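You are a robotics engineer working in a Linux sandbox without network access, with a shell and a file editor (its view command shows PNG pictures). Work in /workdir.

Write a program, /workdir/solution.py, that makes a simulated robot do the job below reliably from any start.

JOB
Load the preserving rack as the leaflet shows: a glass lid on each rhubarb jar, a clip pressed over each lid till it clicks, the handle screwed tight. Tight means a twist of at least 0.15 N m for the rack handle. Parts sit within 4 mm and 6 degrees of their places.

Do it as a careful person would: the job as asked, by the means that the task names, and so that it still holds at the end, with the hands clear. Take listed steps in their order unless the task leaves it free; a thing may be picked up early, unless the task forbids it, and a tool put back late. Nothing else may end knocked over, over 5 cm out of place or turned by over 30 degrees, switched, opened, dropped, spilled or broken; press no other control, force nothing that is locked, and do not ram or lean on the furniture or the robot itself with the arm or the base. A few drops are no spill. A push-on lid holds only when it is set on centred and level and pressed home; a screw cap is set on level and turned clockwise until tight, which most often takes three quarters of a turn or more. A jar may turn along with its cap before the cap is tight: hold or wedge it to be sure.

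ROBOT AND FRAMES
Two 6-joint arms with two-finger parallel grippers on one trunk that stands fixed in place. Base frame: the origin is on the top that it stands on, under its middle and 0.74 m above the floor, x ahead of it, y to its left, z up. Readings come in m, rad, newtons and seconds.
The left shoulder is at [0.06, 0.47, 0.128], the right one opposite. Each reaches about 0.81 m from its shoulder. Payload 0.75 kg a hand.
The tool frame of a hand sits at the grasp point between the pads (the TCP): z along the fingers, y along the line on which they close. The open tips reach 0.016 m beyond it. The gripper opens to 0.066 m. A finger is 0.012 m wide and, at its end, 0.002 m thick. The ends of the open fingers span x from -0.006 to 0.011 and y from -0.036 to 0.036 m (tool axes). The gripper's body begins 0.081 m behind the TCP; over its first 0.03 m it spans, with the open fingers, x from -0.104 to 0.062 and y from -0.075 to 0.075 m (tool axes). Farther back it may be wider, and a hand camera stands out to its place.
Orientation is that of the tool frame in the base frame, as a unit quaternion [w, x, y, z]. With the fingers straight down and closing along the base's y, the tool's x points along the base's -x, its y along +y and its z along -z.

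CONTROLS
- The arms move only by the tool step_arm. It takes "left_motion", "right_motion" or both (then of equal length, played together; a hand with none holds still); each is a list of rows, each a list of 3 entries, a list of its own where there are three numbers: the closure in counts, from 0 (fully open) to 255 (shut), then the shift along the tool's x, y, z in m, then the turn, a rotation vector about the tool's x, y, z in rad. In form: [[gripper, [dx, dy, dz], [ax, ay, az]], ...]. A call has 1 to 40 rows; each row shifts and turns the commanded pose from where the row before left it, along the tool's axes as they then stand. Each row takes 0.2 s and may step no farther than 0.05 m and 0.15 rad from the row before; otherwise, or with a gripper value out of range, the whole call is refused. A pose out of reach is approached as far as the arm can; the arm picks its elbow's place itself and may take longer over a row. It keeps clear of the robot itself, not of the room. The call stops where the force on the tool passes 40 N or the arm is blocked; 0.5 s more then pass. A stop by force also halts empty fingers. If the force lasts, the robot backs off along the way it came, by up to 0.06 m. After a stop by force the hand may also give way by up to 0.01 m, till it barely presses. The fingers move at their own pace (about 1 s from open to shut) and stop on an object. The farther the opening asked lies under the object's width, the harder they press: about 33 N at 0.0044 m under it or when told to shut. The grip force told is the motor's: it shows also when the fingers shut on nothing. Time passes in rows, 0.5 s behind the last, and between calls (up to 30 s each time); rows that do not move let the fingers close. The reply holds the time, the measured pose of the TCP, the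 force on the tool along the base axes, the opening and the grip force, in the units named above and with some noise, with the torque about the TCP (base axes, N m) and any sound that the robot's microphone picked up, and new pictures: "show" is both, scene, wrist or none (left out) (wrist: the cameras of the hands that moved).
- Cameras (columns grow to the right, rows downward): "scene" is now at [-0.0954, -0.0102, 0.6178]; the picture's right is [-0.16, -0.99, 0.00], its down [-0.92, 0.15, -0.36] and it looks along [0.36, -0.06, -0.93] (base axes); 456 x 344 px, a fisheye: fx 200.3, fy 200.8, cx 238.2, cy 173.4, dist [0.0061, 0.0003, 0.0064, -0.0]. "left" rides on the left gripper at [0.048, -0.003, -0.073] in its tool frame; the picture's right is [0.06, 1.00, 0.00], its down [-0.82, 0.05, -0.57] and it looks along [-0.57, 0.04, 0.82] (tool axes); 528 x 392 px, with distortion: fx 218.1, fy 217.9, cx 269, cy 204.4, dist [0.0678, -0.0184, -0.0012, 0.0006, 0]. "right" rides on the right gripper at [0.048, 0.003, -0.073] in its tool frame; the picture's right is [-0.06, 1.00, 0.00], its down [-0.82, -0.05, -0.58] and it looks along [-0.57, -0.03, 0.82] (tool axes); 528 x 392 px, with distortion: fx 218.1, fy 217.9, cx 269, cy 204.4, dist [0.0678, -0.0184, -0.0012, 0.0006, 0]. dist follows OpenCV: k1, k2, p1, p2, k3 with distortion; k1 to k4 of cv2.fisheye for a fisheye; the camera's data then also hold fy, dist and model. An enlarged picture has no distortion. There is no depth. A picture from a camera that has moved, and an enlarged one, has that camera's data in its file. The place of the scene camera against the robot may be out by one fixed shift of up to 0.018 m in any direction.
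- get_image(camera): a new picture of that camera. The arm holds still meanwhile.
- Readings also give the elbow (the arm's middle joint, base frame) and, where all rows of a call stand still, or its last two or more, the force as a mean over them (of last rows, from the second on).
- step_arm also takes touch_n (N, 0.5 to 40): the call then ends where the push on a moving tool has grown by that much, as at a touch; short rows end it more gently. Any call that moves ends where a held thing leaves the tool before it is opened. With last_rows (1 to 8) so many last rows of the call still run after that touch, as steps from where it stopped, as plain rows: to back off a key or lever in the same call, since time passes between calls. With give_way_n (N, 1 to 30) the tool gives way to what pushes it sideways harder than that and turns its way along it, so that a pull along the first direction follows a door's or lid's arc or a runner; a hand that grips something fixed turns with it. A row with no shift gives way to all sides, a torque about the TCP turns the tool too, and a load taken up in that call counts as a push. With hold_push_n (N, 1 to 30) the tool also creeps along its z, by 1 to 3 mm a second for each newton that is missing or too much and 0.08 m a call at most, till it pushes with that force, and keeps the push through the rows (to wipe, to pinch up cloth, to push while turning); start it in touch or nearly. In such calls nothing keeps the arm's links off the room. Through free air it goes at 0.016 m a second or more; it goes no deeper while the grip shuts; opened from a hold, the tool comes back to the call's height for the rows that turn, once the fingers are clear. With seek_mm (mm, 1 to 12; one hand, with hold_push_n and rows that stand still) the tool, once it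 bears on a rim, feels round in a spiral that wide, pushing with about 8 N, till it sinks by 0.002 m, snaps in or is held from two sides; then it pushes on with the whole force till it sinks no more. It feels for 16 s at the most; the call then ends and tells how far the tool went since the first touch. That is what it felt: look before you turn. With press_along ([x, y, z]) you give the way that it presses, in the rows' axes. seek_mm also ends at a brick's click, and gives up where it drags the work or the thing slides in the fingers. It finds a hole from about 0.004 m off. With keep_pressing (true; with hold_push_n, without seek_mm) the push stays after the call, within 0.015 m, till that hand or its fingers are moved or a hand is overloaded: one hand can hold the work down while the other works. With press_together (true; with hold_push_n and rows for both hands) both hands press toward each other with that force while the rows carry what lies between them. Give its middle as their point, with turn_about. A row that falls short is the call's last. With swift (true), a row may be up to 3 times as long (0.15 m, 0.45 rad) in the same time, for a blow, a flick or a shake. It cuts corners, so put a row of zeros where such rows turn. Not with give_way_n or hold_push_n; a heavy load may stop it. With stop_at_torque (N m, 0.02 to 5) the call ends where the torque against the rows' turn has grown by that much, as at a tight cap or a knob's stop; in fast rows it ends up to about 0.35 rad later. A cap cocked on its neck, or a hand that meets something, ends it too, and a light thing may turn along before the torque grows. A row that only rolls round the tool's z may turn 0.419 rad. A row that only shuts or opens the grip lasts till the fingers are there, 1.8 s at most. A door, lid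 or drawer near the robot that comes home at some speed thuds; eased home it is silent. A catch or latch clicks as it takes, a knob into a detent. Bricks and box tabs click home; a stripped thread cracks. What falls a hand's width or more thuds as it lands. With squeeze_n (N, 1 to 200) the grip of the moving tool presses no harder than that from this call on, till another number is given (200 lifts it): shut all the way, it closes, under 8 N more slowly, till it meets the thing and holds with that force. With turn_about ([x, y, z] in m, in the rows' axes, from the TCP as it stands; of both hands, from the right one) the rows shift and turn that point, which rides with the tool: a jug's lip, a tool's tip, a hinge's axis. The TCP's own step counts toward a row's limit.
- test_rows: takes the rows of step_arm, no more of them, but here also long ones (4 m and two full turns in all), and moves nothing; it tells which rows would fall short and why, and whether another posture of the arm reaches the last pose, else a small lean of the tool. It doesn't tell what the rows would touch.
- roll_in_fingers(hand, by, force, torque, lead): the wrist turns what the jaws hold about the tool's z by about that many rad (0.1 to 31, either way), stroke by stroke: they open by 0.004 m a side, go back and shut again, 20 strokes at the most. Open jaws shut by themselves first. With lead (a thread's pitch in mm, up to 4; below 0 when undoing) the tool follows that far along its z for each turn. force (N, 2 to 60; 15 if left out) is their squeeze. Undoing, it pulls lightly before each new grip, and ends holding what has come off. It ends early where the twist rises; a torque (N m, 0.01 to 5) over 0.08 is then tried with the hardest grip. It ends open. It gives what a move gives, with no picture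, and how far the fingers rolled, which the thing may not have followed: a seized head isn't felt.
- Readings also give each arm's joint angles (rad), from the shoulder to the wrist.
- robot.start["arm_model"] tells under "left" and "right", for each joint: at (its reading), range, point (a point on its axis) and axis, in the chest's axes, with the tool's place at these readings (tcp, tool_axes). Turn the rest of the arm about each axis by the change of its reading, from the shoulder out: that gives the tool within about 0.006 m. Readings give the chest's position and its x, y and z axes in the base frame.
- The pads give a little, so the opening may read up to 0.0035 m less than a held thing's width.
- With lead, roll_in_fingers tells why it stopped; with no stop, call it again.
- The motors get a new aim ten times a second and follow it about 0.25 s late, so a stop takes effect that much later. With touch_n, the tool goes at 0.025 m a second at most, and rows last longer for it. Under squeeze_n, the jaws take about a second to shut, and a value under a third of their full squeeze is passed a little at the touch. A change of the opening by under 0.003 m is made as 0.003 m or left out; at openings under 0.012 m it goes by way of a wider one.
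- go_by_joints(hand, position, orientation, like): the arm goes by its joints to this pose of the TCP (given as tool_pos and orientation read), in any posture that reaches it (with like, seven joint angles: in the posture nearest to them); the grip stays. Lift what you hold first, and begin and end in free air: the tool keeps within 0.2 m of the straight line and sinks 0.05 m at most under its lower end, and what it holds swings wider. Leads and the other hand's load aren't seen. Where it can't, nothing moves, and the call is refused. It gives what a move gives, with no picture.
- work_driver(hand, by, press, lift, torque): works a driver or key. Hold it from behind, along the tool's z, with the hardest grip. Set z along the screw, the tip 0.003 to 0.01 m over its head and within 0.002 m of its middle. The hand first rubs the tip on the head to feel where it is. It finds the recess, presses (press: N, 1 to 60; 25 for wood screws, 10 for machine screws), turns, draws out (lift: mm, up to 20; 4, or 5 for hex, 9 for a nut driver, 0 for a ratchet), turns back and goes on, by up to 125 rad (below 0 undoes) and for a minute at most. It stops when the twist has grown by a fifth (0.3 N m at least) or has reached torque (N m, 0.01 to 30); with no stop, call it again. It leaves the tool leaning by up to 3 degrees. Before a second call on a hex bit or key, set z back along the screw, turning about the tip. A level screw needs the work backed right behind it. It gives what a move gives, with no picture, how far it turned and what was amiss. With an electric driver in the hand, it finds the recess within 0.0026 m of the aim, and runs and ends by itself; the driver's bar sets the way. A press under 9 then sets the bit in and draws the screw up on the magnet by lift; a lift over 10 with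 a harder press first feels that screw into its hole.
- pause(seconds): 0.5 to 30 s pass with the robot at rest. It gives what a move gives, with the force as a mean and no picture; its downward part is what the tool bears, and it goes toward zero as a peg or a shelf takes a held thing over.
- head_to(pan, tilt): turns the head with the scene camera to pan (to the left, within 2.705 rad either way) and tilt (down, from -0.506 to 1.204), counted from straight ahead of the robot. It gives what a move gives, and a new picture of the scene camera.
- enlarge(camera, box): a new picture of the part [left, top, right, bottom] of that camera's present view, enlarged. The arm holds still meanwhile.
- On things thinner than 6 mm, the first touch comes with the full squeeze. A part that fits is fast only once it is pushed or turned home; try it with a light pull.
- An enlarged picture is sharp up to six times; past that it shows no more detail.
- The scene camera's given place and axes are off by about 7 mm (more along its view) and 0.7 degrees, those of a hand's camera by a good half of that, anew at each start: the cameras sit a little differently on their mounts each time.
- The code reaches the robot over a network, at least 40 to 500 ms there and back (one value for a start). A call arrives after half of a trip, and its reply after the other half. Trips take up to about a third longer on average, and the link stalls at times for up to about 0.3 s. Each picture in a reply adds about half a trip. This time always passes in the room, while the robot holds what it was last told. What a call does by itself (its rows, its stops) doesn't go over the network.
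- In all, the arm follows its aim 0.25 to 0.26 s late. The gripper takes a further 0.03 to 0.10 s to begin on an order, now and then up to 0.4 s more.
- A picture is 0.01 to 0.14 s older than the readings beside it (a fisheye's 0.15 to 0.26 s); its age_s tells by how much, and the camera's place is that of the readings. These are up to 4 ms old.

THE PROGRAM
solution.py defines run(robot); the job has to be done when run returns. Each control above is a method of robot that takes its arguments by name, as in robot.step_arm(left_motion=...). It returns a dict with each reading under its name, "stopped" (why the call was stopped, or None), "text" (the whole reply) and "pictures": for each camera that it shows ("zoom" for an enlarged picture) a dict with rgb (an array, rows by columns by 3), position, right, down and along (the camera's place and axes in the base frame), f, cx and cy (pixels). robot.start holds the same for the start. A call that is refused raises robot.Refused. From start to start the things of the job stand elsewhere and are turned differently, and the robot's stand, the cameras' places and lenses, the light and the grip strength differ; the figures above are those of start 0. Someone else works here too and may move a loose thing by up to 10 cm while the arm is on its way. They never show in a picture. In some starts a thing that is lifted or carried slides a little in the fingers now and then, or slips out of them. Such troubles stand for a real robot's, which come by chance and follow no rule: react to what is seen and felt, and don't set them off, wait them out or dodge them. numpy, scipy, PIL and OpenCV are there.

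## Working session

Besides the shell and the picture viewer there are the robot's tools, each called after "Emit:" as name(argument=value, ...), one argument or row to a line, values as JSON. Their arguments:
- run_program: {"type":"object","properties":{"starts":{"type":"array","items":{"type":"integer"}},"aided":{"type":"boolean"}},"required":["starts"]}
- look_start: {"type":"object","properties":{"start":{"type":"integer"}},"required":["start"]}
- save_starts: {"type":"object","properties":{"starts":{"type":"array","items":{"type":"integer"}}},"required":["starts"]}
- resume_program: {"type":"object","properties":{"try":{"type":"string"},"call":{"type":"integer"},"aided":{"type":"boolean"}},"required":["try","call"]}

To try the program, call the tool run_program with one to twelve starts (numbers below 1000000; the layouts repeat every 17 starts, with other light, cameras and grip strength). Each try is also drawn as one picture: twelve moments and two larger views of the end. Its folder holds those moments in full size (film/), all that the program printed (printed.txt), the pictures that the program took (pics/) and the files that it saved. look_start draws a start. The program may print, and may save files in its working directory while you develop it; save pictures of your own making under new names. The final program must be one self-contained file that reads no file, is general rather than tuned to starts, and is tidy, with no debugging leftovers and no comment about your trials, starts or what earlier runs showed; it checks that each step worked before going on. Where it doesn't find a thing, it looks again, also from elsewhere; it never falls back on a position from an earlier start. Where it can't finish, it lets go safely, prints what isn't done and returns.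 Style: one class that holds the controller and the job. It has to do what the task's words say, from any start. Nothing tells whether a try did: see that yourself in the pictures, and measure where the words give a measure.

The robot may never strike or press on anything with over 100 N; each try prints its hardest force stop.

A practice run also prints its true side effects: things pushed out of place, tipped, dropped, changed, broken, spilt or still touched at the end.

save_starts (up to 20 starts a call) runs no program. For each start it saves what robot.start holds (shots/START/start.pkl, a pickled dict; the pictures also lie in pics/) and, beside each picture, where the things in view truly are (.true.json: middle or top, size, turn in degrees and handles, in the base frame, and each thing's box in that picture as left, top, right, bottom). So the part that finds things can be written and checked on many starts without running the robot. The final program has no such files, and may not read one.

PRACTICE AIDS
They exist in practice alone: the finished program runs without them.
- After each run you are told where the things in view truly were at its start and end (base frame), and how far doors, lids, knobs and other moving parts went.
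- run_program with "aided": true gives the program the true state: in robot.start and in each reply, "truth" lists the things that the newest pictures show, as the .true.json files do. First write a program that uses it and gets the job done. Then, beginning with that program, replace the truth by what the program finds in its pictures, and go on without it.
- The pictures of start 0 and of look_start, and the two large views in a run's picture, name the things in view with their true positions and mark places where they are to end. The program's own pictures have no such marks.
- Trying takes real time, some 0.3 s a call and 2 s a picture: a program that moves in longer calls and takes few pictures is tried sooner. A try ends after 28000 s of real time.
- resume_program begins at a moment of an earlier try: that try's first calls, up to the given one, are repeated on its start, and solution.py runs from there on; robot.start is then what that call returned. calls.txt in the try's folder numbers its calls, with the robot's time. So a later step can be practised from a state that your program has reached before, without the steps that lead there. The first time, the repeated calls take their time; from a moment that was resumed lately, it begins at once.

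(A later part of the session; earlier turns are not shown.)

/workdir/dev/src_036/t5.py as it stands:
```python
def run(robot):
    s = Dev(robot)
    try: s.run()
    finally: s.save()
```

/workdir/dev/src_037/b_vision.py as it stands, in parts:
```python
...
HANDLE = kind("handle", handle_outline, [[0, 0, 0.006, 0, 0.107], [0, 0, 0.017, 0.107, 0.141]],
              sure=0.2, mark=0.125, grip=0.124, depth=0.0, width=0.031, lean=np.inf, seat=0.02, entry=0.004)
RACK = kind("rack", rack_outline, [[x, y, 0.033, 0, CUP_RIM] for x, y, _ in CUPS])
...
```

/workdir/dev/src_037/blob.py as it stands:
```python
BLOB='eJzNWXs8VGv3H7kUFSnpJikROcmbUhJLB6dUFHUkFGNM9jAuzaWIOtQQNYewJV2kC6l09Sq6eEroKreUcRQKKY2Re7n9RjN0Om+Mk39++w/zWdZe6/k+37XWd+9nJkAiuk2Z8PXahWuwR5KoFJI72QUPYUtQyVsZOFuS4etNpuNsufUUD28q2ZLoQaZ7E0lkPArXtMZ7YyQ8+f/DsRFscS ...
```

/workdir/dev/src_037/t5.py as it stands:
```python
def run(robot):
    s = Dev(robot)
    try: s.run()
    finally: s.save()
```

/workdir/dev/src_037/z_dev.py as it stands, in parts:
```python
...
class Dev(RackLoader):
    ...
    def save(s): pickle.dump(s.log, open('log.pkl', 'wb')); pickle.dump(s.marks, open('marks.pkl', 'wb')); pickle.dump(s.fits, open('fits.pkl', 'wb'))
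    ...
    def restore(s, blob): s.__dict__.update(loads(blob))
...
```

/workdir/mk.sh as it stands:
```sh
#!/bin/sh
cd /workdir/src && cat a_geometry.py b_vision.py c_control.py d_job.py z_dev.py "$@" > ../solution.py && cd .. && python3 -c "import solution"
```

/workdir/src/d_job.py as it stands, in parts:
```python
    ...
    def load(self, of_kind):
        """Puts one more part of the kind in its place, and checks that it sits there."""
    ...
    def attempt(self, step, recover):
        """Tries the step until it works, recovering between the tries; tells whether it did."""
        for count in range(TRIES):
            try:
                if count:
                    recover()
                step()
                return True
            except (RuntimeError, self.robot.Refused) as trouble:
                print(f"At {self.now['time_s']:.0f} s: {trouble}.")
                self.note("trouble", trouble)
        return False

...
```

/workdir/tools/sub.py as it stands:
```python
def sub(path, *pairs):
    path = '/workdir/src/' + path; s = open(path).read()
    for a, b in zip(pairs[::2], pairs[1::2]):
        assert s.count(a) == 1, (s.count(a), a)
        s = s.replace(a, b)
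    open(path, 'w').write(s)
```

Emit:
run_program(
  starts=[140,154,155,156,157,158,159,160,161,162,163,164],
)

```text
start 140: the program ran to its end; ended at 1140 s after 755 calls; force stops 0; side effects: none; picture: runs/037_start140/film.png
truly, at the start (base frame, m): preserving rack middle [0.379, 0.111, 0.014], turned 29.0 degrees; rhubarb jar middle [0.159, -0.11, 0.047], turned 57.0 degrees; glass lid middle [0.594, 0.152, 0.018], turned 39.0 degrees; rhubarb jar middle [0.24, -0.049, 0.047], turned 25.0 degrees; glass lid middle [0.658, 0.218, 0.018], turned 39.0 degrees; rhubarb jar middle [0.223, -0.209, 0.047], turned 70.0 degrees; glass lid middle [0.533, 0.226, 0.018], turned 39.0 degrees; rhubarb jar middle [0.308, -0.138, 0.047], turned 37.0 degrees; glass lid middle [0.598, 0.292, 0.018], turned 39.0 degrees; spring clip middle [0.757, 0.26, 0.029], turned 43.0 degrees; spring clip middle [0.718, 0.308, 0.029], turned 34.0 degrees; spring clip middle [0.678, 0.356, 0.029], turned 41.0 degrees; spring clip middle [0.639, 0.404, 0.029], turned 36.0 degrees; rack handle middle [0.057, -0.148, 0.08], turned 45.0 degrees; preserving rack leaflet middle [0.183, 0.263, 0.133], turned 43.0 degrees; lid board middle [0.617, 0.281, 0.005], turned 39.0 degrees
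truly, at the end (base frame, m): preserving rack middle [0.379, 0.112, 0.014], turned 29.0 degrees; rhubarb jar middle [0.44, 0.093, 0.045], turned 99.0 degrees; glass lid middle [0.396, 0.171, 0.085], turned 29.0 degrees; rhubarb jar middle [0.396, 0.172, 0.045], turned 58.0 degrees; glass lid middle [0.439, 0.092, 0.085], turned 19.0 degrees; rhubarb jar middle [0.362, 0.051, 0.045], turned 104.0 degrees; glass lid middle [0.317, 0.129, 0.085], turned 4.0 degrees; rhubarb jar middle [0.318, 0.129, 0.045], turned 68.0 degrees; glass lid middle [0.362, 0.05, 0.085], turned 1.0 degrees; spring clip middle [0.44, 0.093, 0.088], turned 29.0 degrees; spring clip middle [0.396, 0.172, 0.088], turned 30.0 degrees; spring clip middle [0.318, 0.129, 0.088], turned 30.0 degrees; spring clip middle [0.362, 0.051, 0.088], turned 30.0 degrees; rack handle middle [0.379, 0.112, 0.086], turned 84.0 degrees; preserving rack leaflet middle [0.18, 0.264, 0.133], turned 41.0 degrees; citrus press lever middle [0.631, 0.786, 0.386], turned to 80.0 degrees (shut 80.0, open 0.0)
truly, parts that move: citrus press lever turns from 80 (shut) to 0 (open) degrees: 80 at the start, 80 to 80 on the way, 80 at the end
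The rack is loaded and its handle is tight.

start 154: the program ran to its end; ended at 1257 s after 891 calls; force stops 0; side effects: none; picture: runs/037_start154/film.png
truly, at the start (base frame, m): preserving rack middle [0.342, 0.114, 0.014], turned 51.0 degrees; rhubarb jar middle [0.16, -0.111, 0.047], turned 53.0 degrees; glass lid middle [0.591, 0.152, 0.018], turned 39.0 degrees; rhubarb jar middle [0.245, -0.057, 0.047], turned 21.0 degrees; glass lid middle [0.656, 0.218, 0.018], turned 39.0 degrees; rhubarb jar middle [0.217, -0.214, 0.047], turned 66.0 degrees; glass lid middle [0.531, 0.225, 0.018], turned 39.0 degrees; rhubarb jar middle [0.306, -0.149, 0.047], turned 33.0 degrees; glass lid middle [0.596, 0.291, 0.018], turned 39.0 degrees; spring clip middle [0.755, 0.26, 0.029], turned 43.0 degrees; spring clip middle [0.715, 0.308, 0.029], turned 34.0 degrees; spring clip middle [0.676, 0.356, 0.029], turned 41.0 degrees; spring clip middle [0.637, 0.404, 0.029], turned 36.0 degrees; rack handle middle [0.055, -0.143, 0.08], turned 41.0 degrees; preserving rack leaflet middle [0.258, 0.331, 0.136], turned 59.0 degrees; lid board middle [0.615, 0.281, 0.005], turned 39.0 degrees
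truly, at the end (base frame, m): preserving rack middle [0.338, 0.114, 0.014], turned 49.0 degrees; rhubarb jar middle [0.402, 0.119, 0.045], turned 82.0 degrees; glass lid middle [0.335, 0.178, 0.085], turned 25.0 degrees; rhubarb jar middle [0.334, 0.178, 0.045], turned 38.0 degrees; glass lid middle [0.403, 0.119, 0.085], turned 16.0 degrees; rhubarb jar middle [0.342, 0.051, 0.045], turned 103.0 degrees; glass lid middle [0.275, 0.111, 0.085], turned 7.0 degrees; rhubarb jar middle [0.275, 0.111, 0.045], turned 65.0 degrees; glass lid middle [0.343, 0.052, 0.085], turned -4.0 degrees; spring clip middle [0.402, 0.119, 0.088], turned 47.0 degrees; spring clip middle [0.334, 0.178, 0.088], turned 48.0 degrees; spring clip middle [0.342, 0.051, 0.088], turned 48.0 degrees; spring clip middle [0.275, 0.111, 0.088], turned 49.0 degrees; rack handle middle [0.338, 0.114, 0.086], turned 99.0 degrees; preserving rack leaflet middle [0.254, 0.338, 0.133], turned 50.0 degrees; citrus press lever middle [0.631, 0.786, 0.386], turned to 80.0 degrees (shut 80.0, open 0.0)
truly, parts that move: citrus press lever turns from 80 (shut) to 0 (open) degrees: 80 at the start, 80 to 80 on the way, 80 at the end
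At 248 s: the jar is not where it was.
The rack is loaded and its handle is tight.

start 155: the simulator could not run this start; take another

start 156: the program ran to its end; ended at 1196 s after 838 calls; force stops 0; side effects: none; picture: runs/037_start156/film.png
truly, at the start (base frame, m): preserving rack middle [0.374, 0.111, 0.014], turned 60.0 degrees; rhubarb jar middle [0.159, -0.107, 0.047], turned 48.0 degrees; glass lid middle [0.582, 0.156, 0.018], turned 39.0 degrees; rhubarb jar middle [0.249, -0.06, 0.047], turned 16.0 degrees; glass lid middle [0.647, 0.222, 0.018], turned 39.0 degrees; rhubarb jar middle [0.207, -0.214, 0.047], turned 61.0 degrees; glass lid middle [0.522, 0.23, 0.018], turned 39.0 degrees; rhubarb jar middle [0.302, -0.157, 0.047], turned 28.0 degrees; glass lid middle [0.587, 0.296, 0.018], turned 39.0 degrees; spring clip middle [0.746, 0.263, 0.029], turned 43.0 degrees; spring clip middle [0.707, 0.311, 0.029], turned 34.0 degrees; spring clip middle [0.668, 0.36, 0.029], turned 41.0 degrees; spring clip middle [0.629, 0.408, 0.029], turned 36.0 degrees; rack handle middle [0.052, -0.129, 0.08], turned 36.0 degrees; preserving rack leaflet middle [0.257, 0.342, 0.133], turned 37.0 degrees; lid board middle [0.606, 0.285, 0.005], turned 39.0 degrees
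truly, at the end (base frame, m): preserving rack middle [0.37, 0.11, 0.014], turned 57.0 degrees; rhubarb jar middle [0.432, 0.124, 0.045], turned 79.0 degrees; glass lid middle [0.357, 0.174, 0.085], turned -4.0 degrees; rhubarb jar middle [0.357, 0.173, 0.045], turned 39.0 degrees; glass lid middle [0.431, 0.123, 0.085], turned 12.0 degrees; rhubarb jar middle [0.384, 0.048, 0.045], turned 83.0 degrees; glass lid middle [0.308, 0.098, 0.085], turned 7.0 degrees; rhubarb jar middle [0.308, 0.098, 0.045], turned 49.0 degrees; glass lid middle [0.383, 0.048, 0.085], turned 10.0 degrees; spring clip middle [0.432, 0.124, 0.088], turned 57.0 degrees; spring clip middle [0.357, 0.173, 0.088], turned 56.0 degrees; spring clip middle [0.384, 0.048, 0.088], turned 57.0 degrees; spring clip middle [0.308, 0.098, 0.088], turned 57.0 degrees; rack handle middle [0.37, 0.11, 0.086], turned 103.0 degrees; preserving rack leaflet middle [0.253, 0.341, 0.133], turned 41.0 degrees; citrus press lever middle [0.631, 0.786, 0.386], turned to 80.0 degrees (shut 80.0, open 0.0)
truly, parts that move: citrus press lever turns from 80 (shut) to 0 (open) degrees: 80 at the start, 80 to 80 on the way, 80 at the end
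At 381 s: the lid slipped out of the fingers.
At 492 s: the lid slipped out of the fingers.
The rack is loaded and its handle is tight.

start 157: the program ran to its end; ended at 1129 s after 808 calls; force stops 0; side effects: none; picture: runs/037_start157/film.png
truly, at the start (base frame, m): preserving rack middle [0.379, 0.111, 0.014], turned 29.0 degrees; rhubarb jar middle [0.159, -0.11, 0.047], turned 57.0 degrees; glass lid middle [0.594, 0.152, 0.018], turned 39.0 degrees; rhubarb jar middle [0.24, -0.049, 0.047], turned 25.0 degrees; glass lid middle [0.658, 0.218, 0.018], turned 39.0 degrees; rhubarb jar middle [0.223, -0.209, 0.047], turned 70.0 degrees; glass lid middle [0.533, 0.226, 0.018], turned 39.0 degrees; rhubarb jar middle [0.308, -0.138, 0.047], turned 37.0 degrees; glass lid middle [0.598, 0.292, 0.018], turned 39.0 degrees; spring clip middle [0.757, 0.26, 0.029], turned 43.0 degrees; spring clip middle [0.718, 0.308, 0.029], turned 34.0 degrees; spring clip middle [0.678, 0.356, 0.029], turned 41.0 degrees; spring clip middle [0.639, 0.404, 0.029], turned 36.0 degrees; rack handle middle [0.057, -0.148, 0.08], turned 45.0 degrees; preserving rack leaflet middle [0.183, 0.263, 0.133], turned 43.0 degrees; lid board middle [0.617, 0.281, 0.005], turned 39.0 degrees
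truly, at the end (base frame, m): preserving rack middle [0.379, 0.112, 0.014], turned 29.0 degrees; rhubarb jar middle [0.44, 0.094, 0.045], turned 90.0 degrees; glass lid middle [0.399, 0.172, 0.085], turned 28.0 degrees; rhubarb jar middle [0.398, 0.173, 0.045], turned 58.0 degrees; glass lid middle [0.441, 0.094, 0.085], turned 20.0 degrees; rhubarb jar middle [0.363, 0.051, 0.045], turned 93.0 degrees; glass lid middle [0.319, 0.13, 0.085], turned 5.0 degrees; rhubarb jar middle [0.318, 0.129, 0.045], turned -37.0 degrees; glass lid middle [0.363, 0.051, 0.085], turned 0.0 degrees; spring clip middle [0.44, 0.094, 0.088], turned 30.0 degrees; spring clip middle [0.398, 0.173, 0.088], turned 29.0 degrees; spring clip middle [0.318, 0.129, 0.088], turned 30.0 degrees; spring clip middle [0.363, 0.051, 0.088], turned 31.0 degrees; rack handle middle [0.379, 0.112, 0.086], turned 83.0 degrees; preserving rack leaflet middle [0.178, 0.266, 0.133], turned 42.0 degrees; lid board middle [0.617, 0.281, 0.005], turned 39.0 degrees
At 240 s: the jar has shifted in the fingers.
The rack is loaded and its handle is tight.

start 158: the simulator could not run this start; take another

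start 159: the simulator could not run this start; take another

start 160: the program ran to its end; ended at 1196 s after 820 calls; force stops 0; side effects: none; picture: runs/037_start160/film.png
truly, at the start (base frame, m): preserving rack middle [0.321, 0.105, 0.014], turned 45.0 degrees; rhubarb jar middle [0.171, -0.116, 0.047], turned 56.0 degrees; glass lid middle [0.604, 0.164, 0.018], turned 44.0 degrees; rhubarb jar middle [0.253, -0.056, 0.047], turned 24.0 degrees; glass lid middle [0.662, 0.235, 0.018], turned 44.0 degrees; rhubarb jar middle [0.234, -0.215, 0.047], turned 69.0 degrees; glass lid middle [0.537, 0.232, 0.018], turned 44.0 degrees; rhubarb jar middle [0.319, -0.145, 0.047], turned 36.0 degrees; glass lid middle [0.596, 0.303, 0.018], turned 44.0 degrees; spring clip middle [0.757, 0.286, 0.029], turned 48.0 degrees; spring clip middle [0.713, 0.33, 0.029], turned 39.0 degrees; spring clip middle [0.67, 0.375, 0.029], turned 46.0 degrees; spring clip middle [0.627, 0.419, 0.029], turned 41.0 degrees; rack handle middle [0.068, -0.154, 0.08], turned 44.0 degrees; preserving rack leaflet middle [0.188, 0.301, 0.133], turned 34.0 degrees; jar board middle [0.202, -0.148, 0.025], turned 44.0 degrees
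truly, at the end (base frame, m): preserving rack middle [0.321, 0.105, 0.014], turned 45.0 degrees; rhubarb jar middle [0.385, 0.104, 0.045], turned 92.0 degrees; glass lid middle [0.322, 0.168, 0.085], turned 24.0 degrees; rhubarb jar middle [0.322, 0.168, 0.045], turned 45.0 degrees; glass lid middle [0.384, 0.105, 0.085], turned 16.0 degrees; rhubarb jar middle [0.321, 0.042, 0.045], turned 102.0 degrees; glass lid middle [0.259, 0.105, 0.085], turned 13.0 degrees; rhubarb jar middle [0.258, 0.105, 0.045], turned 75.0 degrees; glass lid middle [0.322, 0.043, 0.085], turned 2.0 degrees; spring clip middle [0.385, 0.104, 0.088], turned 46.0 degrees; spring clip middle [0.322, 0.168, 0.088], turned 45.0 degrees; spring clip middle [0.321, 0.042, 0.088], turned 46.0 degrees; spring clip middle [0.258, 0.105, 0.088], turned 45.0 degrees; rack handle middle [0.321, 0.105, 0.086], turned 94.0 degrees; preserving rack leaflet middle [0.183, 0.298, 0.133], turned 34.0 degrees; citrus press lever middle [0.631, 0.786, 0.386], turned to 80.0 degrees (shut 80.0, open 0.0)
truly, parts that move: citrus press lever turns from 80 (shut) to 0 (open) degrees: 80 at the start, 80 to 80 on the way, 80 at the end
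At 146 s: the jar is not where it was.
At 1028 s: the fingers missed the handle.
The rack is loaded and its handle is tight.

start 161: the simulator could not run this start; take another

start 162: the simulator could not run this start; take another

start 163: the program ran to its end; ended at 1292 s after 830 calls; force stops 0; side effects: none; picture: runs/037_start163/film.png
truly, at the start (base frame, m): preserving rack middle [0.363, 0.127, 0.014], turned 30.0 degrees; rhubarb jar middle [0.162, -0.117, 0.047], turned 54.0 degrees; glass lid middle [0.605, 0.162, 0.018], turned 44.0 degrees; rhubarb jar middle [0.246, -0.061, 0.047], turned 22.0 degrees; glass lid middle [0.664, 0.234, 0.018], turned 44.0 degrees; rhubarb jar middle [0.22, -0.219, 0.047], turned 67.0 degrees; glass lid middle [0.538, 0.23, 0.018], turned 44.0 degrees; rhubarb jar middle [0.308, -0.153, 0.047], turned 34.0 degrees; glass lid middle [0.597, 0.301, 0.018], turned 44.0 degrees; spring clip middle [0.758, 0.284, 0.029], turned 48.0 degrees; spring clip middle [0.715, 0.329, 0.029], turned 39.0 degrees; spring clip middle [0.671, 0.373, 0.029], turned 46.0 degrees; spring clip middle [0.628, 0.417, 0.029], turned 41.0 degrees; rack handle middle [0.057, -0.151, 0.08], turned 42.0 degrees; preserving rack leaflet middle [0.263, 0.342, 0.133], turned 44.0 degrees; jar board middle [0.192, -0.15, 0.025], turned 42.0 degrees
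truly, at the end (base frame, m): preserving rack middle [0.359, 0.129, 0.014], turned 27.0 degrees; rhubarb jar middle [0.42, 0.109, 0.045], turned 78.0 degrees; glass lid middle [0.38, 0.19, 0.085], turned 34.0 degrees; rhubarb jar middle [0.38, 0.19, 0.045], turned 51.0 degrees; glass lid middle [0.421, 0.109, 0.085], turned 9.0 degrees; rhubarb jar middle [0.34, 0.069, 0.045], turned 96.0 degrees; glass lid middle [0.297, 0.149, 0.085], turned 9.0 degrees; rhubarb jar middle [0.298, 0.149, 0.045], turned 70.0 degrees; glass lid middle [0.34, 0.069, 0.085], turned 2.0 degrees; spring clip middle [0.42, 0.109, 0.088], turned 25.0 degrees; spring clip middle [0.38, 0.19, 0.088], turned 27.0 degrees; spring clip middle [0.298, 0.149, 0.088], turned 26.0 degrees; spring clip middle [0.34, 0.069, 0.088], turned 27.0 degrees; rack handle middle [0.359, 0.129, 0.086], turned 77.0 degrees; preserving rack leaflet middle [0.262, 0.338, 0.133], turned 39.0 degrees; citrus press lever middle [0.631, 0.786, 0.386], turned to 80.0 degrees (shut 80.0, open 0.0)
truly, parts that move: citrus press lever turns from 80 (shut) to 0 (open) degrees: 80 at the start, 80 to 80 on the way, 80 at the end
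At 158 s: the jar is not where it was.
The rack is loaded and its handle is tight.

start 164: the program ran to its end; ended at 1340 s after 851 calls; force stops 0; side effects: none; picture: runs/037_start164/film.png
truly, at the start (base frame, m): preserving rack middle [0.354, 0.132, 0.014], turned 37.0 degrees; rhubarb jar middle [0.17, -0.12, 0.047], turned 52.0 degrees; glass lid middle [0.617, 0.137, 0.018], turned 44.0 degrees; rhubarb jar middle [0.256, -0.067, 0.047], turned 20.0 degrees; glass lid middle [0.676, 0.208, 0.018], turned 44.0 degrees; rhubarb jar middle [0.225, -0.224, 0.047], turned 65.0 degrees; glass lid middle [0.551, 0.206, 0.018], turned 44.0 degrees; rhubarb jar middle [0.315, -0.161, 0.047], turned 32.0 degrees; glass lid middle [0.611, 0.276, 0.018], turned 44.0 degrees; spring clip middle [0.772, 0.257, 0.029], turned 48.0 degrees; spring clip middle [0.729, 0.302, 0.029], turned 39.0 degrees; spring clip middle [0.686, 0.347, 0.029], turned 46.0 degrees; spring clip middle [0.644, 0.392, 0.029], turned 41.0 degrees; rack handle middle [0.064, -0.149, 0.08], turned 40.0 degrees; preserving rack leaflet middle [0.199, 0.293, 0.133], turned 40.0 degrees; lid board middle [0.631, 0.267, 0.005], turned 44.0 degrees
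truly, at the end (base frame, m): preserving rack middle [0.355, 0.131, 0.014], turned 37.0 degrees; rhubarb jar middle [0.418, 0.122, 0.045], turned 84.0 degrees; glass lid middle [0.364, 0.192, 0.085], turned 37.0 degrees; rhubarb jar middle [0.364, 0.193, 0.045], turned 51.0 degrees; glass lid middle [0.418, 0.122, 0.085], turned 21.0 degrees; rhubarb jar middle [0.348, 0.068, 0.045], turned 90.0 degrees; glass lid middle [0.293, 0.141, 0.085], turned 14.0 degrees; rhubarb jar middle [0.293, 0.14, 0.045], turned 65.0 degrees; glass lid middle [0.348, 0.068, 0.085], turned 13.0 degrees; spring clip middle [0.418, 0.122, 0.088], turned 38.0 degrees; spring clip middle [0.364, 0.193, 0.088], turned 40.0 degrees; spring clip middle [0.348, 0.068, 0.088], turned 38.0 degrees; spring clip middle [0.293, 0.14, 0.088], turned 39.0 degrees; rack handle middle [0.355, 0.131, 0.086], turned 82.0 degrees; preserving rack leaflet middle [0.199, 0.293, 0.133], turned 41.0 degrees; citrus press lever middle [0.631, 0.786, 0.386], turned to 80.0 degrees (shut 80.0, open 0.0)
truly, parts that move: citrus press lever turns from 80 (shut) to 0 (open) degrees: 80 at the start, 80 to 80 on the way, 80 at the end
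At 296 s: the jar is not where it was.
The rack is loaded and its handle is tight.
```

```bash
cd /workdir; c=$(grep "TROUBLE the fingers missed" runs/037_start160/notes.txt | head -1 | cut -d' ' -f1); awk -v c=$c '$1>=c-14 && $1<=c+3' runs/037_start160/notes.txt | cut -c1-200; grep -E "DONE" runs/037_start160/notes.txt | tail -3; cat src/t6.py; cat tools/blob.py
```

```text
721 screw 18.13 0.066 [319.5 104.5 122.8] [0.6, 0.9, -0.6]
722 screw 18.38 0.079 [319.7 104.4 122.7] [0.5, 0.1, -0.2]
723 screw 18.63 0.066 [319.9 104.4 122.5] [1.0, 1.3, -0.7]
724 screw 18.88 0.077 [320.  104.4 122.4] [0.4, 1.6, -0.3]
725 screw 19.13 0.055 [320.3 104.1 122.3] [0.8, 1.1, -0.8]
726 screw 19.38 0.015 [320.5 104.1 122.2] [-0.4, 2.7, 0.1]
727 screw 19.63 0.042 [320.5 104.  122.1] [1.9, 1.1, -0.1]
728 screw 19.88 0.037 [320.6 104.  122.1] [-4.9, 11.2, -2.0]
729 screw 20.13 0.083 [320.6 104.  122. ] [1.5, -1.2, 0.8]
730 screw 20.38 0.088 [320.7 103.9 121.9] [1.5, -0.7, -0.3]
731 screw 20.62 0.09 [320.5 103.8 121.5] [5.0, -5.0, 2.4]
732 screw 20.86 0.089 [320.5 103.8 121.5] [-1.0, 3.0, -0.4]
735 grip handle 0.026 2.0
735 TROUBLE the fingers missed the handle ['screw_handle', 'shut_on']
737   glide l [ 1.4  0.1 45. ] err [ 0.5 -0.6  1.3] trim [ 0.1 -1.9  0.6  3.4 -0.2  4.2] F [ 0.5 -0.7 -5.8]
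573 DONE clip 4 t 835
626 DONE setting the handle on t 902
792 DONE tightening the handle t 1124
def run(robot):
    s = Dev(robot); s.restore(BLOB)
    try: s.attempt(partial(s.load, CLIP), s.take_stock)
    finally: s.save()
import sys,pickle
m=pickle.load(open(f'/workdir/runs/{sys.argv[1]}/marks.pkl','rb'))
if len(sys.argv)<3: print({k:v[0] for k,v in m.items()})
else:
    open('/workdir/src/blob.py','w').write('BLOB=%r\n'%m[sys.argv[2]][1]); print(m[sys.argv[2]][0])
```

```bash
cd /workdir; grep -h "grip handle" runs/03[67]_start*/notes.txt | awk '{printf "%s ",$4}' | fold -w 200; echo; grep "grip handle" runs/037_start160/notes.txt | tr '\n' ';'; echo; for k in jar lid clip leaflet; do echo $k $(grep -h "grip $k" runs/03[1267]_start*/notes.txt | awk '{print $4}' | sort -n | sed -n '1,4p;$p' | tr '\n' ' '); done; awk '$1>=735' runs/037_start160/notes.txt | grep -E "screw|DONE" | sed -n '1,3p;$p;' ; awk '$1>=735' runs/037_start160/notes.txt | grep -E "screw" | tail -4
```

```text
0.0308 0.0287 0.0281 0.0278 0.0269 0.0276 0.0303 0.0292 0.0274 0.0277 0.0279 0.0275 0.0305 0.0288 0.0279 0.0267 0.0267 0.0265 0.0303 0.0285 0.0274 0.027 0.027 0.0274 0.0302 0.0283 0.028 0.0277 0.0269 
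0.0274 0.0302 0.0302 0.0287 0.0284 0.0284 0.0281 0.0307 0.0307 0.0307 0.0305 0.03 0.0302 0.0304 0.0308 0.0286 0.0282 0.0276 0.027 0.0304 0.0287 0.0277 0.0274 0.0271 0.0267 0.0303 0.0286 0.0274 0.0275 
0.0272 0.0267 0.0304 0.0288 0.0284 0.0278 0.027 0.0275 0.0305 0.0293 0.028 0.0275 0.0272 0.0275 0.0304 0.0282 0.027 0.0273 0.0273 0.027 0.03 0.028 0.0272 0.0267 0.0265 0.026 0.0297 0.0301 0.0297 0.028
3 0.028 0.0276 0.0269 0.0303 0.0285 0.0278 0.0278 0.0278 0.027 
581 grip handle 0.03 27.0;638 grip handle 0.028 1.0;663 grip handle 0.0272 1.0;687 grip handle 0.0267 1.0;711 grip handle 0.0265 2.0;735 grip handle 0.026 2.0;766 grip handle 0.0297 1.0;
jar 0.0547 0.0547 0.0547 0.0547 0.0554
lid 0.0543 0.0543 0.0544 0.0544 0.0554
clip 0.0186 0.0186 0.0186 0.0186 0.0196
leaflet 0.0024 0.0024 0.0024 0.0024 0.0032
735 TROUBLE the fingers missed the handle ['screw_handle', 'shut_on']
768 screw 21.11 0.056 [320.2 103.5 133.4] [2.1, -2.9, 9.0]
769 screw 21.36 0.057 [320.2 103.5 133.3] [2.8, -1.7, 9.4]
792 DONE tightening the handle t 1124
783 screw 24.86 0.054 [320.2 103.6 132.1] [1.1, -1.0, 4.8]
784 screw 25.11 0.154 [320.2 103.6 132. ] [0.3, 0.0, 5.3]
785 screw 25.28 0.293 [320.2 103.6 132. ] [0.1, -0.4, 4.3]
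786 screw 25.35 0.325 [320.2 103.6 131.9] [0.7, -0.5, 4.8]
```

```bash
cd /workdir; grep -H "slipped out" runs/0[23]*/notes.txt | cut -c6-170; python3 - <<'E'
import pickle,glob,re,numpy as np
for d in sorted(glob.glob('/workdir/runs/0[23]*')):
    try: txt=open(d+'/notes.txt').read(); L=pickle.load(open(d+'/log.pkl','rb'))
    except Exception: continue
    for m in re.finditer(r'^(\d+) TROUBLE the (\w+) slipped out',txt,re.M):
        c=int(m[1]); g=max(int(x) for x in re.findall(r'^(\d+) grip ',txt,re.M) if int(x)<=c)
        print(d.split('/')[-1],m[2],'calls after grip',c-g,'dt %.1f'%(L[c-1][2]['time_s']-L[g-1][2]['time_s']),L[g-1][2]['left_tool_pos'],L[c-1][2]['left_tool_pos'],re.findall(r'row \d+',L[c-1][2]['stopped'] or ''),len(L[c-1][1].get('left_motion',[])))
E
```

```text
022_start3/notes.txt:218 TROUBLE the lid slipped out of the fingers ['load', 'put', 'hover', 'travel', 'glide', 'glide', 'play']
024_start45/notes.txt:588 TROUBLE the clip slipped out of the fingers ['load', 'take', 'bring_near', 'pick', 'shift', 'glide', 'glide', 'play']
025_start60/notes.txt:537 TROUBLE the handle slipped out of the fingers ['load', 'put', 'hover', 'travel', 'glide', 'glide', 'play']
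029_start117/notes.txt:270 TROUBLE the lid slipped out of the fingers ['load', 'put', 'hover', 'travel', 'glide', 'glide', 'play']
031_start90/notes.txt:248 TROUBLE the lid slipped out of the fingers ['load', 'put', 'hover', 'travel', 'glide', 'glide', 'play']
032_start115/notes.txt:299 TROUBLE the lid slipped out of the fingers ['load', 'put', 'hover', 'travel', 'glide', 'glide', 'play']
032_start115/notes.txt:334 TROUBLE the lid slipped out of the fingers ['load', 'put', 'hover', 'travel', 'glide', 'glide', 'play']
033_start136/notes.txt:201 TROUBLE the jar slipped out of the fingers ['load', 'put', 'hover', 'travel', 'glide', 'glide', 'play']
036_start148/notes.txt:278 TROUBLE the lid slipped out of the fingers ['load', 'put', 'hover', 'travel', 'glide', 'glide', 'play']
037_start156/notes.txt:252 TROUBLE the lid slipped out of the fingers ['load', 'put', 'hover', 'travel', 'glide', 'glide', 'play']
037_start156/notes.txt:322 TROUBLE the lid slipped out of the fingers ['load', 'put', 'hover', 'travel', 'glide', 'glide', 'play']
022_start3 lid calls after grip 3 dt 4.6 [0.5229, 0.2341, 0.031] [0.4448, 0.2125, 0.1081] ['row 8'] 23
024_start45 clip calls after grip 1 dt 2.2 [0.7576, 0.2556, 0.0437] [0.7574, 0.2549, 0.0583] ['row 4'] 4
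025_start60 handle calls after grip 3 dt 5.0 [0.0662, -0.1246, 0.135] [0.1019, -0.092, 0.1784] ['row 5'] 29
029_start117 lid calls after grip 3 dt 5.1 [0.6159, 0.1916, 0.0307] [0.5351, 0.2335, 0.0602] ['row 9'] 21
031_start90 lid calls after grip 3 dt 5.4 [0.5471, 0.1996, 0.0316] [0.4383, 0.1694, 0.1179] ['row 10'] 23
032_start115 lid calls after grip 3 dt 4.8 [0.6379, 0.2398, 0.0279] [0.5774, 0.2032, 0.0439] ['row 7'] 23
032_start115 lid calls after grip 3 dt 6.3 [0.5998, 0.1918, 0.03] [0.4495, 0.116, 0.1157] ['row 14'] 19
033_start136 jar calls after grip 3 dt 5.0 [0.2584, -0.063, 0.0713] [0.3169, 0.0133, 0.1037] ['row 8'] 13
036_start148 lid calls after grip 3 dt 5.3 [0.6068, 0.1302, 0.0282] [0.4983, 0.188, 0.0616] ['row 11'] 23
037_start156 lid calls after grip 3 dt 4.3 [0.5873, 0.299, 0.0305] [0.5301, 0.2286, 0.0646] ['row 8'] 25
037_start156 lid calls after grip 3 dt 4.8 [0.5819, 0.1622, 0.0315] [0.4874, 0.2043, 0.0807] ['row 10'] 21
```

```bash
cd /workdir/src; python3 - <<'E'
import sys; sys.path.insert(0,'../tools')
from sub import sub
sub('b_vision.py',"depth=0.0, width=0.031,","depth=0.0, width=0.029,")
E
cat > t9.py <<'E'
def run(robot):
    s = Dev(robot)
    try:
        if robot.start['time_s'] < 100: return s.run()
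        s.restore(BLOB); s.attempt(s.withdraw, s.free_hands); print(s.attempt(s.return_leaflet, s.withdraw))
    finally: s.save()
E
cd ..; python3 tools/blob.py 036_start140 'tightening the handle'; ./mk.sh blob.py t9.py; sed -n '778,781p' runs/036_start140/calls.txt | cut -c1-150
```

```text
779
778 1164.3 s get_image
779 1167.8 s step_arm
780 1169.6 s step_arm
781 1173.1 s step_arm
```

Emit:
resume_program(
  try="036_start140",
  call=779,
)

```text
start 140: the program ran to its end; ended at 1239 s after 25 calls; force stops 0; side effects: none; picture: runs/038_start140/film.png
truly, at the start (base frame, m): preserving rack middle [0.379, 0.111, 0.014], turned 29.0 degrees; rhubarb jar middle [0.159, -0.11, 0.047], turned 57.0 degrees; glass lid middle [0.594, 0.152, 0.018], turned 39.0 degrees; rhubarb jar middle [0.24, -0.049, 0.047], turned 25.0 degrees; glass lid middle [0.658, 0.218, 0.018], turned 39.0 degrees; rhubarb jar middle [0.223, -0.209, 0.047], turned 70.0 degrees; glass lid middle [0.533, 0.226, 0.018], turned 39.0 degrees; rhubarb jar middle [0.308, -0.138, 0.047], turned 37.0 degrees; glass lid middle [0.598, 0.292, 0.018], turned 39.0 degrees; spring clip middle [0.757, 0.26, 0.029], turned 43.0 degrees; spring clip middle [0.718, 0.308, 0.029], turned 34.0 degrees; spring clip middle [0.678, 0.356, 0.029], turned 41.0 degrees; spring clip middle [0.639, 0.404, 0.029], turned 36.0 degrees; rack handle middle [0.057, -0.148, 0.08], turned 45.0 degrees; preserving rack leaflet middle [0.183, 0.263, 0.133], turned 43.0 degrees; lid board middle [0.617, 0.281, 0.005], turned 39.0 degrees
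truly, at the end (base frame, m): preserving rack middle [0.342, 0.191, 0.014], turned 27.0 degrees; rhubarb jar middle [0.282, 0.21, 0.045], turned 92.0 degrees; glass lid middle [0.361, 0.251, 0.085], turned 24.0 degrees; rhubarb jar middle [0.362, 0.251, 0.045], turned 55.0 degrees; glass lid middle [0.401, 0.17, 0.085], turned 18.0 degrees; rhubarb jar middle [0.321, 0.13, 0.045], turned 100.0 degrees; glass lid middle [0.282, 0.21, 0.085], turned 22.0 degrees; rhubarb jar middle [0.402, 0.17, 0.045], turned 78.0 degrees; glass lid middle [0.321, 0.131, 0.085], turned 8.0 degrees; spring clip middle [0.402, 0.17, 0.088], turned 27.0 degrees; spring clip middle [0.362, 0.251, 0.088], turned 28.0 degrees; spring clip middle [0.321, 0.13, 0.088], turned 28.0 degrees; spring clip middle [0.282, 0.21, 0.088], turned 29.0 degrees; rack handle middle [0.342, 0.191, 0.086], turned 76.0 degrees; preserving rack leaflet middle [0.149, 0.283, 0.133], turned 37.0 degrees; citrus press lever middle [0.631, 0.786, 0.386], turned to 80.0 degrees (shut 80.0, open 0.0)
truly, parts that move: citrus press lever turns from 80 (shut) to 0 (open) degrees: 80 at the start, 80 to 80 on the way, 80 at the end
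True
```

```bash
cd /workdir; grep -vE "glide" runs/038_start140/notes.txt | cut -c1-160; cd src; python3 - <<'E'
import sys; sys.path.insert(0,'../tools')
from sub import sub
sub('d_job.py',"except (RuntimeError, self.robot.Refused) as trouble:","except (RuntimeError, ValueError, self.robot.Refused) as trouble:")
E
cd ..; ./mk.sh t5.py; mkdir -p dev/src_039 && cp src/*.py dev/src_039/
```

```text
2 place [-35.  15.   0.] 0.0
4 leaflet q 0.62 [-184.4  159.2    6.1] [28.7  1.3] 
8 grip leaflet 0.0026 30.0
18 lowered 73.9
25 leaflet q 0.52 [156.1 277.8   9.3] [36.2  1.4] 
```

Emit:
run_program(
  starts=[165,166,167,168,169,170,172,175,176,178,179,187],
)

```text
start 165: the program ran to its end; ended at 1140 s after 809 calls; force stops 0; side effects: none; picture: runs/039_start165/film.png
truly, at the start (base frame, m): preserving rack middle [0.36, 0.105, 0.014], turned 48.0 degrees; rhubarb jar middle [0.172, -0.12, 0.047], turned 55.0 degrees; glass lid middle [0.609, 0.127, 0.018], turned 47.0 degrees; rhubarb jar middle [0.256, -0.064, 0.047], turned 23.0 degrees; glass lid middle [0.665, 0.201, 0.018], turned 47.0 degrees; rhubarb jar middle [0.232, -0.222, 0.047], turned 68.0 degrees; glass lid middle [0.54, 0.192, 0.018], turned 47.0 degrees; rhubarb jar middle [0.32, -0.155, 0.047], turned 35.0 degrees; glass lid middle [0.595, 0.266, 0.018], turned 47.0 degrees; spring clip middle [0.757, 0.255, 0.029], turned 51.0 degrees; spring clip middle [0.712, 0.298, 0.029], turned 42.0 degrees; spring clip middle [0.667, 0.34, 0.029], turned 49.0 degrees; spring clip middle [0.622, 0.383, 0.029], turned 44.0 degrees; rack handle middle [0.068, -0.155, 0.08], turned 43.0 degrees; preserving rack leaflet middle [0.191, 0.243, 0.133], turned 42.0 degrees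; jar board middle [0.203, -0.153, 0.025], turned 43.0 degrees
truly, at the end (base frame, m): preserving rack middle [0.361, 0.103, 0.014], turned 48.0 degrees; rhubarb jar middle [0.424, 0.108, 0.045], turned 83.0 degrees; glass lid middle [0.357, 0.165, 0.085], turned 38.0 degrees; rhubarb jar middle [0.357, 0.166, 0.045], turned 44.0 degrees; glass lid middle [0.424, 0.109, 0.085], turned 23.0 degrees; rhubarb jar middle [0.364, 0.041, 0.045], turned 79.0 degrees; glass lid middle [0.296, 0.1, 0.085], turned 20.0 degrees; rhubarb jar middle [0.296, 0.1, 0.045], turned 60.0 degrees; glass lid middle [0.364, 0.042, 0.085], turned 16.0 degrees; spring clip middle [0.424, 0.108, 0.088], turned 46.0 degrees; spring clip middle [0.357, 0.166, 0.088], turned 48.0 degrees; spring clip middle [0.364, 0.041, 0.088], turned 49.0 degrees; spring clip middle [0.296, 0.1, 0.088], turned 48.0 degrees; rack handle middle [0.361, 0.103, 0.086], turned 93.0 degrees; preserving rack leaflet middle [0.183, 0.247, 0.133], turned 44.0 degrees; jar board middle [0.203, -0.153, 0.025], turned 43.0 degrees
The rack is loaded and its handle is tight.

start 166: the simulator could not run this start; take another

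start 167: the program ran to its end; ended at 1100 s after 798 calls; force stops 0; side effects: none; picture: runs/039_start167/film.png
truly, at the start (base frame, m): preserving rack middle [0.368, 0.128, 0.014], turned 59.0 degrees; rhubarb jar middle [0.164, -0.117, 0.047], turned 61.0 degrees; glass lid middle [0.604, 0.135, 0.018], turned 46.0 degrees; rhubarb jar middle [0.241, -0.051, 0.047], turned 29.0 degrees; glass lid middle [0.661, 0.208, 0.018], turned 46.0 degrees; rhubarb jar middle [0.234, -0.211, 0.047], turned 74.0 degrees; glass lid middle [0.536, 0.201, 0.018], turned 46.0 degrees; rhubarb jar middle [0.314, -0.134, 0.047], turned 41.0 degrees; glass lid middle [0.593, 0.274, 0.018], turned 46.0 degrees; spring clip middle [0.754, 0.261, 0.029], turned 50.0 degrees; spring clip middle [0.71, 0.305, 0.029], turned 41.0 degrees; spring clip middle [0.665, 0.348, 0.029], turned 48.0 degrees; spring clip middle [0.62, 0.391, 0.029], turned 43.0 degrees; rack handle middle [0.064, -0.163, 0.08], turned 49.0 degrees; preserving rack leaflet middle [0.273, 0.36, 0.133], turned 43.0 degrees; lid board middle [0.613, 0.266, 0.005], turned 46.0 degrees
truly, at the end (base frame, m): preserving rack middle [0.367, 0.128, 0.014], turned 58.0 degrees; rhubarb jar middle [0.429, 0.143, 0.045], turned 99.0 degrees; glass lid middle [0.354, 0.188, 0.085], turned 35.0 degrees; rhubarb jar middle [0.353, 0.188, 0.045], turned 54.0 degrees; glass lid middle [0.429, 0.144, 0.085], turned 24.0 degrees; rhubarb jar middle [0.382, 0.067, 0.045], turned 106.0 degrees; glass lid middle [0.305, 0.113, 0.085], turned 12.0 degrees; rhubarb jar middle [0.305, 0.113, 0.045], turned 70.0 degrees; glass lid middle [0.383, 0.067, 0.085], turned 16.0 degrees; spring clip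 middle [0.429, 0.143, 0.088], turned 56.0 degrees; spring clip middle [0.353, 0.188, 0.088], turned 58.0 degrees; spring clip middle [0.382, 0.067, 0.088], turned 58.0 degrees; spring clip middle [0.305, 0.113, 0.088], turned 57.0 degrees; rack handle middle [0.367, 0.128, 0.086], turned 95.0 degrees; preserving rack leaflet middle [0.265, 0.364, 0.133], turned 45.0 degrees; citrus press lever middle [0.631, 0.786, 0.386], turned to 80.0 degrees (shut 80.0, open 0.0)
truly, parts that move: citrus press lever turns from 80 (shut) to 0 (open) degrees: 80 at the start, 80 to 80 on the way, 80 at the end
The rack is loaded and its handle is tight.

start 168: the simulator could not run this start; take another

start 169: the simulator could not run this start; take another

start 170: the simulator could not run this start; take another

start 172: the simulator could not run this start; take another

start 175: the program ran to its end; ended at 1335 s after 853 calls; force stops 0; side effects: none; picture: runs/039_start175/film.png
truly, at the start (base frame, m): preserving rack middle [0.338, 0.11, 0.014], turned 37.0 degrees; rhubarb jar middle [0.159, -0.11, 0.047], turned 57.0 degrees; glass lid middle [0.612, 0.134, 0.018], turned 47.0 degrees; rhubarb jar middle [0.24, -0.049, 0.047], turned 25.0 degrees; glass lid middle [0.668, 0.208, 0.018], turned 47.0 degrees; rhubarb jar middle [0.223, -0.209, 0.047], turned 70.0 degrees; glass lid middle [0.543, 0.199, 0.018], turned 47.0 degrees; rhubarb jar middle [0.308, -0.138, 0.047], turned 37.0 degrees; glass lid middle [0.598, 0.273, 0.018], turned 47.0 degrees; spring clip middle [0.76, 0.263, 0.029], turned 51.0 degrees; spring clip middle [0.714, 0.306, 0.029], turned 42.0 degrees; spring clip middle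 [0.669, 0.348, 0.029], turned 49.0 degrees; spring clip middle [0.623, 0.39, 0.029], turned 44.0 degrees; rack handle middle [0.057, -0.148, 0.08], turned 45.0 degrees; preserving rack leaflet middle [0.276, 0.353, 0.133], turned 47.0 degrees; jar board middle [0.191, -0.141, 0.025], turned 45.0 degrees
truly, at the end (base frame, m): preserving rack middle [0.338, 0.11, 0.014], turned 37.0 degrees; rhubarb jar middle [0.401, 0.102, 0.045], turned 89.0 degrees; glass lid middle [0.347, 0.173, 0.085], turned 40.0 degrees; rhubarb jar middle [0.347, 0.173, 0.045], turned 56.0 degrees; glass lid middle [0.401, 0.101, 0.085], turned 28.0 degrees; rhubarb jar middle [0.33, 0.048, 0.045], turned 81.0 degrees; glass lid middle [0.277, 0.119, 0.085], turned 18.0 degrees; rhubarb jar middle [0.276, 0.119, 0.045], turned 64.0 degrees; glass lid middle [0.33, 0.049, 0.085], turned 7.0 degrees; spring clip middle [0.401, 0.102, 0.088], turned 38.0 degrees; spring clip middle [0.347, 0.173, 0.088], turned 36.0 degrees; spring clip middle [0.33, 0.048, 0.088], turned 38.0 degrees; spring clip middle [0.276, 0.119, 0.088], turned 38.0 degrees; rack handle middle [0.338, 0.11, 0.086], turned 82.0 degrees; preserving rack leaflet middle [0.278, 0.351, 0.133], turned 50.0 degrees; citrus press lever middle [0.631, 0.786, 0.386], turned to 80.0 degrees (shut 80.0, open 0.0)
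truly, parts that move: citrus press lever turns from 80 (shut) to 0 (open) degrees: 80 at the start, 80 to 80 on the way, 80 at the end
At 302 s: the jar is not where it was.
The rack is loaded and its handle is tight.

start 176: the simulator could not run this start; take another

start 178: the simulator could not run this start; take another

start 179: the simulator could not run this start; take another

start 187: the simulator could not run this start; take another
```

```bash
cd /workdir; cut -c1-170 runs/038_start140/notes.txt; grep -h lowered runs/03[79]*/notes.txt | awk '$1<20 || $1>730' | awk '{printf "%s:%s ",$1,$3}'; ls runs/038_start140/film runs/038_start140/pics; grep -E "^(7[89]|80)[0-9]* " runs/038_start140/calls.txt | head -3
```

```text
1   glide r [-2.   1.3  1. ] err [ 0.1 -0.8 -0.3] trim [ 4.6 -5.1 -0.1 -1.  -0.3  1.9] F [11.1 -1.1  5.3]
2   glide l [ 31.3 270.4 -10.7] err [-1.4  0.6  0.3] trim [-1.6  5.4 -8.3 -2.   3.6  1.3] F [-6.3 -0.4 -6.4]
2 place [-35.  15.   0.] 0.0
4 leaflet q 0.62 [-184.4  159.2    6.1] [28.7  1.3] 
6   glide l [ 635.1 -193.5   63.2] err [1.9 0.9 0.5] trim [ 0.9 -1.6 -2.3 -3.3  0.3  3.8] F [-12.4  -6.2   7.5]
7   glide l [  7.5  34.  -62.8] err [ 1.8  0.5 -1. ] trim [ 0.9 -1.6 -2.3 -3.3  0.3  3.8] F [-12.6  -6.6   4.1]
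8 grip leaflet 0.0026 30.0
9   glide l [ 0.  0. 36.] err [ 1.   0.4 -1.5] trim [ 0.9 -1.6 -2.3 -3.3  0.3  3.8] F [10.4  6.6 -9.7]
11   glide l [ -1.7 378.8  88.8] err [-0.3 -2.2 -0.5] trim [ 0.9 -1.6 -2.3 -3.3  0.3  3.8] F [-0.6  1.6 -5.3]
12   glide l [ 0.  0. -8.] err [ 0.3 -2.  -0.9] trim [ 0.9 -1.6 -2.3 -3.3  0.3  3.8] F [-0.6 -5.6  6.1]
13   glide l [-0.3  2.  -7.1] err [ 0.  -3.1 -1.3] trim [ 0.9 -1.6 -2.3 -3.3  0.3  3.8] F [-3.7 -4.2  5.8]
14   glide l [-0.   3.1 -6.7] err [ 0.9 -2.9 -1.3] trim [ 0.9 -1.6 -2.3 -3.3  0.3  3.8] F [-4.5 -4.1  6. ]
15   glide l [-0.9  2.9 -6.7] err [ 0.8 -2.1 -0.5] trim [ 0.9 -1.6 -2.3 -3.3  0.3  3.8] F [-3.8 -5.1  5.7]
16   glide l [-0.8  2.1 -7.5] err [-0.1 -1.8 -1. ] trim [ 0.9 -1.6 -2.3 -3.3  0.3  3.8] F [-0.6 -5.5  4.7]
17   glide l [ 0.1  1.8 -7. ] err [ 0.5 -1.7  1.8] trim [ 0.9 -1.6 -2.3 -3.3  0.3  3.8] F [-1.7 -6.4 12.6]
18   glide l [-0.5  1.7 -9.8] err [ 2.7 -0.4  8.6] trim [ 0.9 -1.6 -2.3 -3.3  0.3  3.8] F [-4.3 -8.7 21.1]
18 lowered 73.9
20   glide l [-20.6  -9.8  38.8] err [-0.2  0.   0.8] trim [ 2.   0.3 -0.5 -3.5  1.1  5.8] F [ 4.1  3.2 -9.3]
22   glide l [ 0.  0. 40.] err [-1.  -0.2 -0.1] trim [ 2.   0.3 -0.5 -3.5  1.1  5.8] F [  5.2   3.  -10.7]
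23   glide l [256.7 148.3 -75.1] err [0.  0.4 0.3] trim [-1.5 -5.4  2.9 -1.6 -6.2  1.7] F [11.2 -0.4  8.1]
25 leaflet q 0.52 [156.1 277.8   9.3] [36.2  1.4] 
748:-1.8 880:-4.7 831:9.8 801:-4.0 812:-4.3 823:-3.6 844:-0.8 802:-4.1 791:-4.4 846:-4.7 runs/038_start140/film:
00_0s.png
01_44s.png
02_117s.png
03_182s.png
04_256s.png
05_365s.png
06_507s.png
07_696s.png
08_953s.png
09_1114s.png
10_1176s.png
11_1239s.png

runs/038_start140/pics:
833_scene.json
833_scene.png
834_scene.json
834_scene.png
854_scene.json
854_scene.png
855_scene.json
855_scene.png
78 188.5 s step_arm
79 189.6 s step_arm
80 190.9 s step_arm
```

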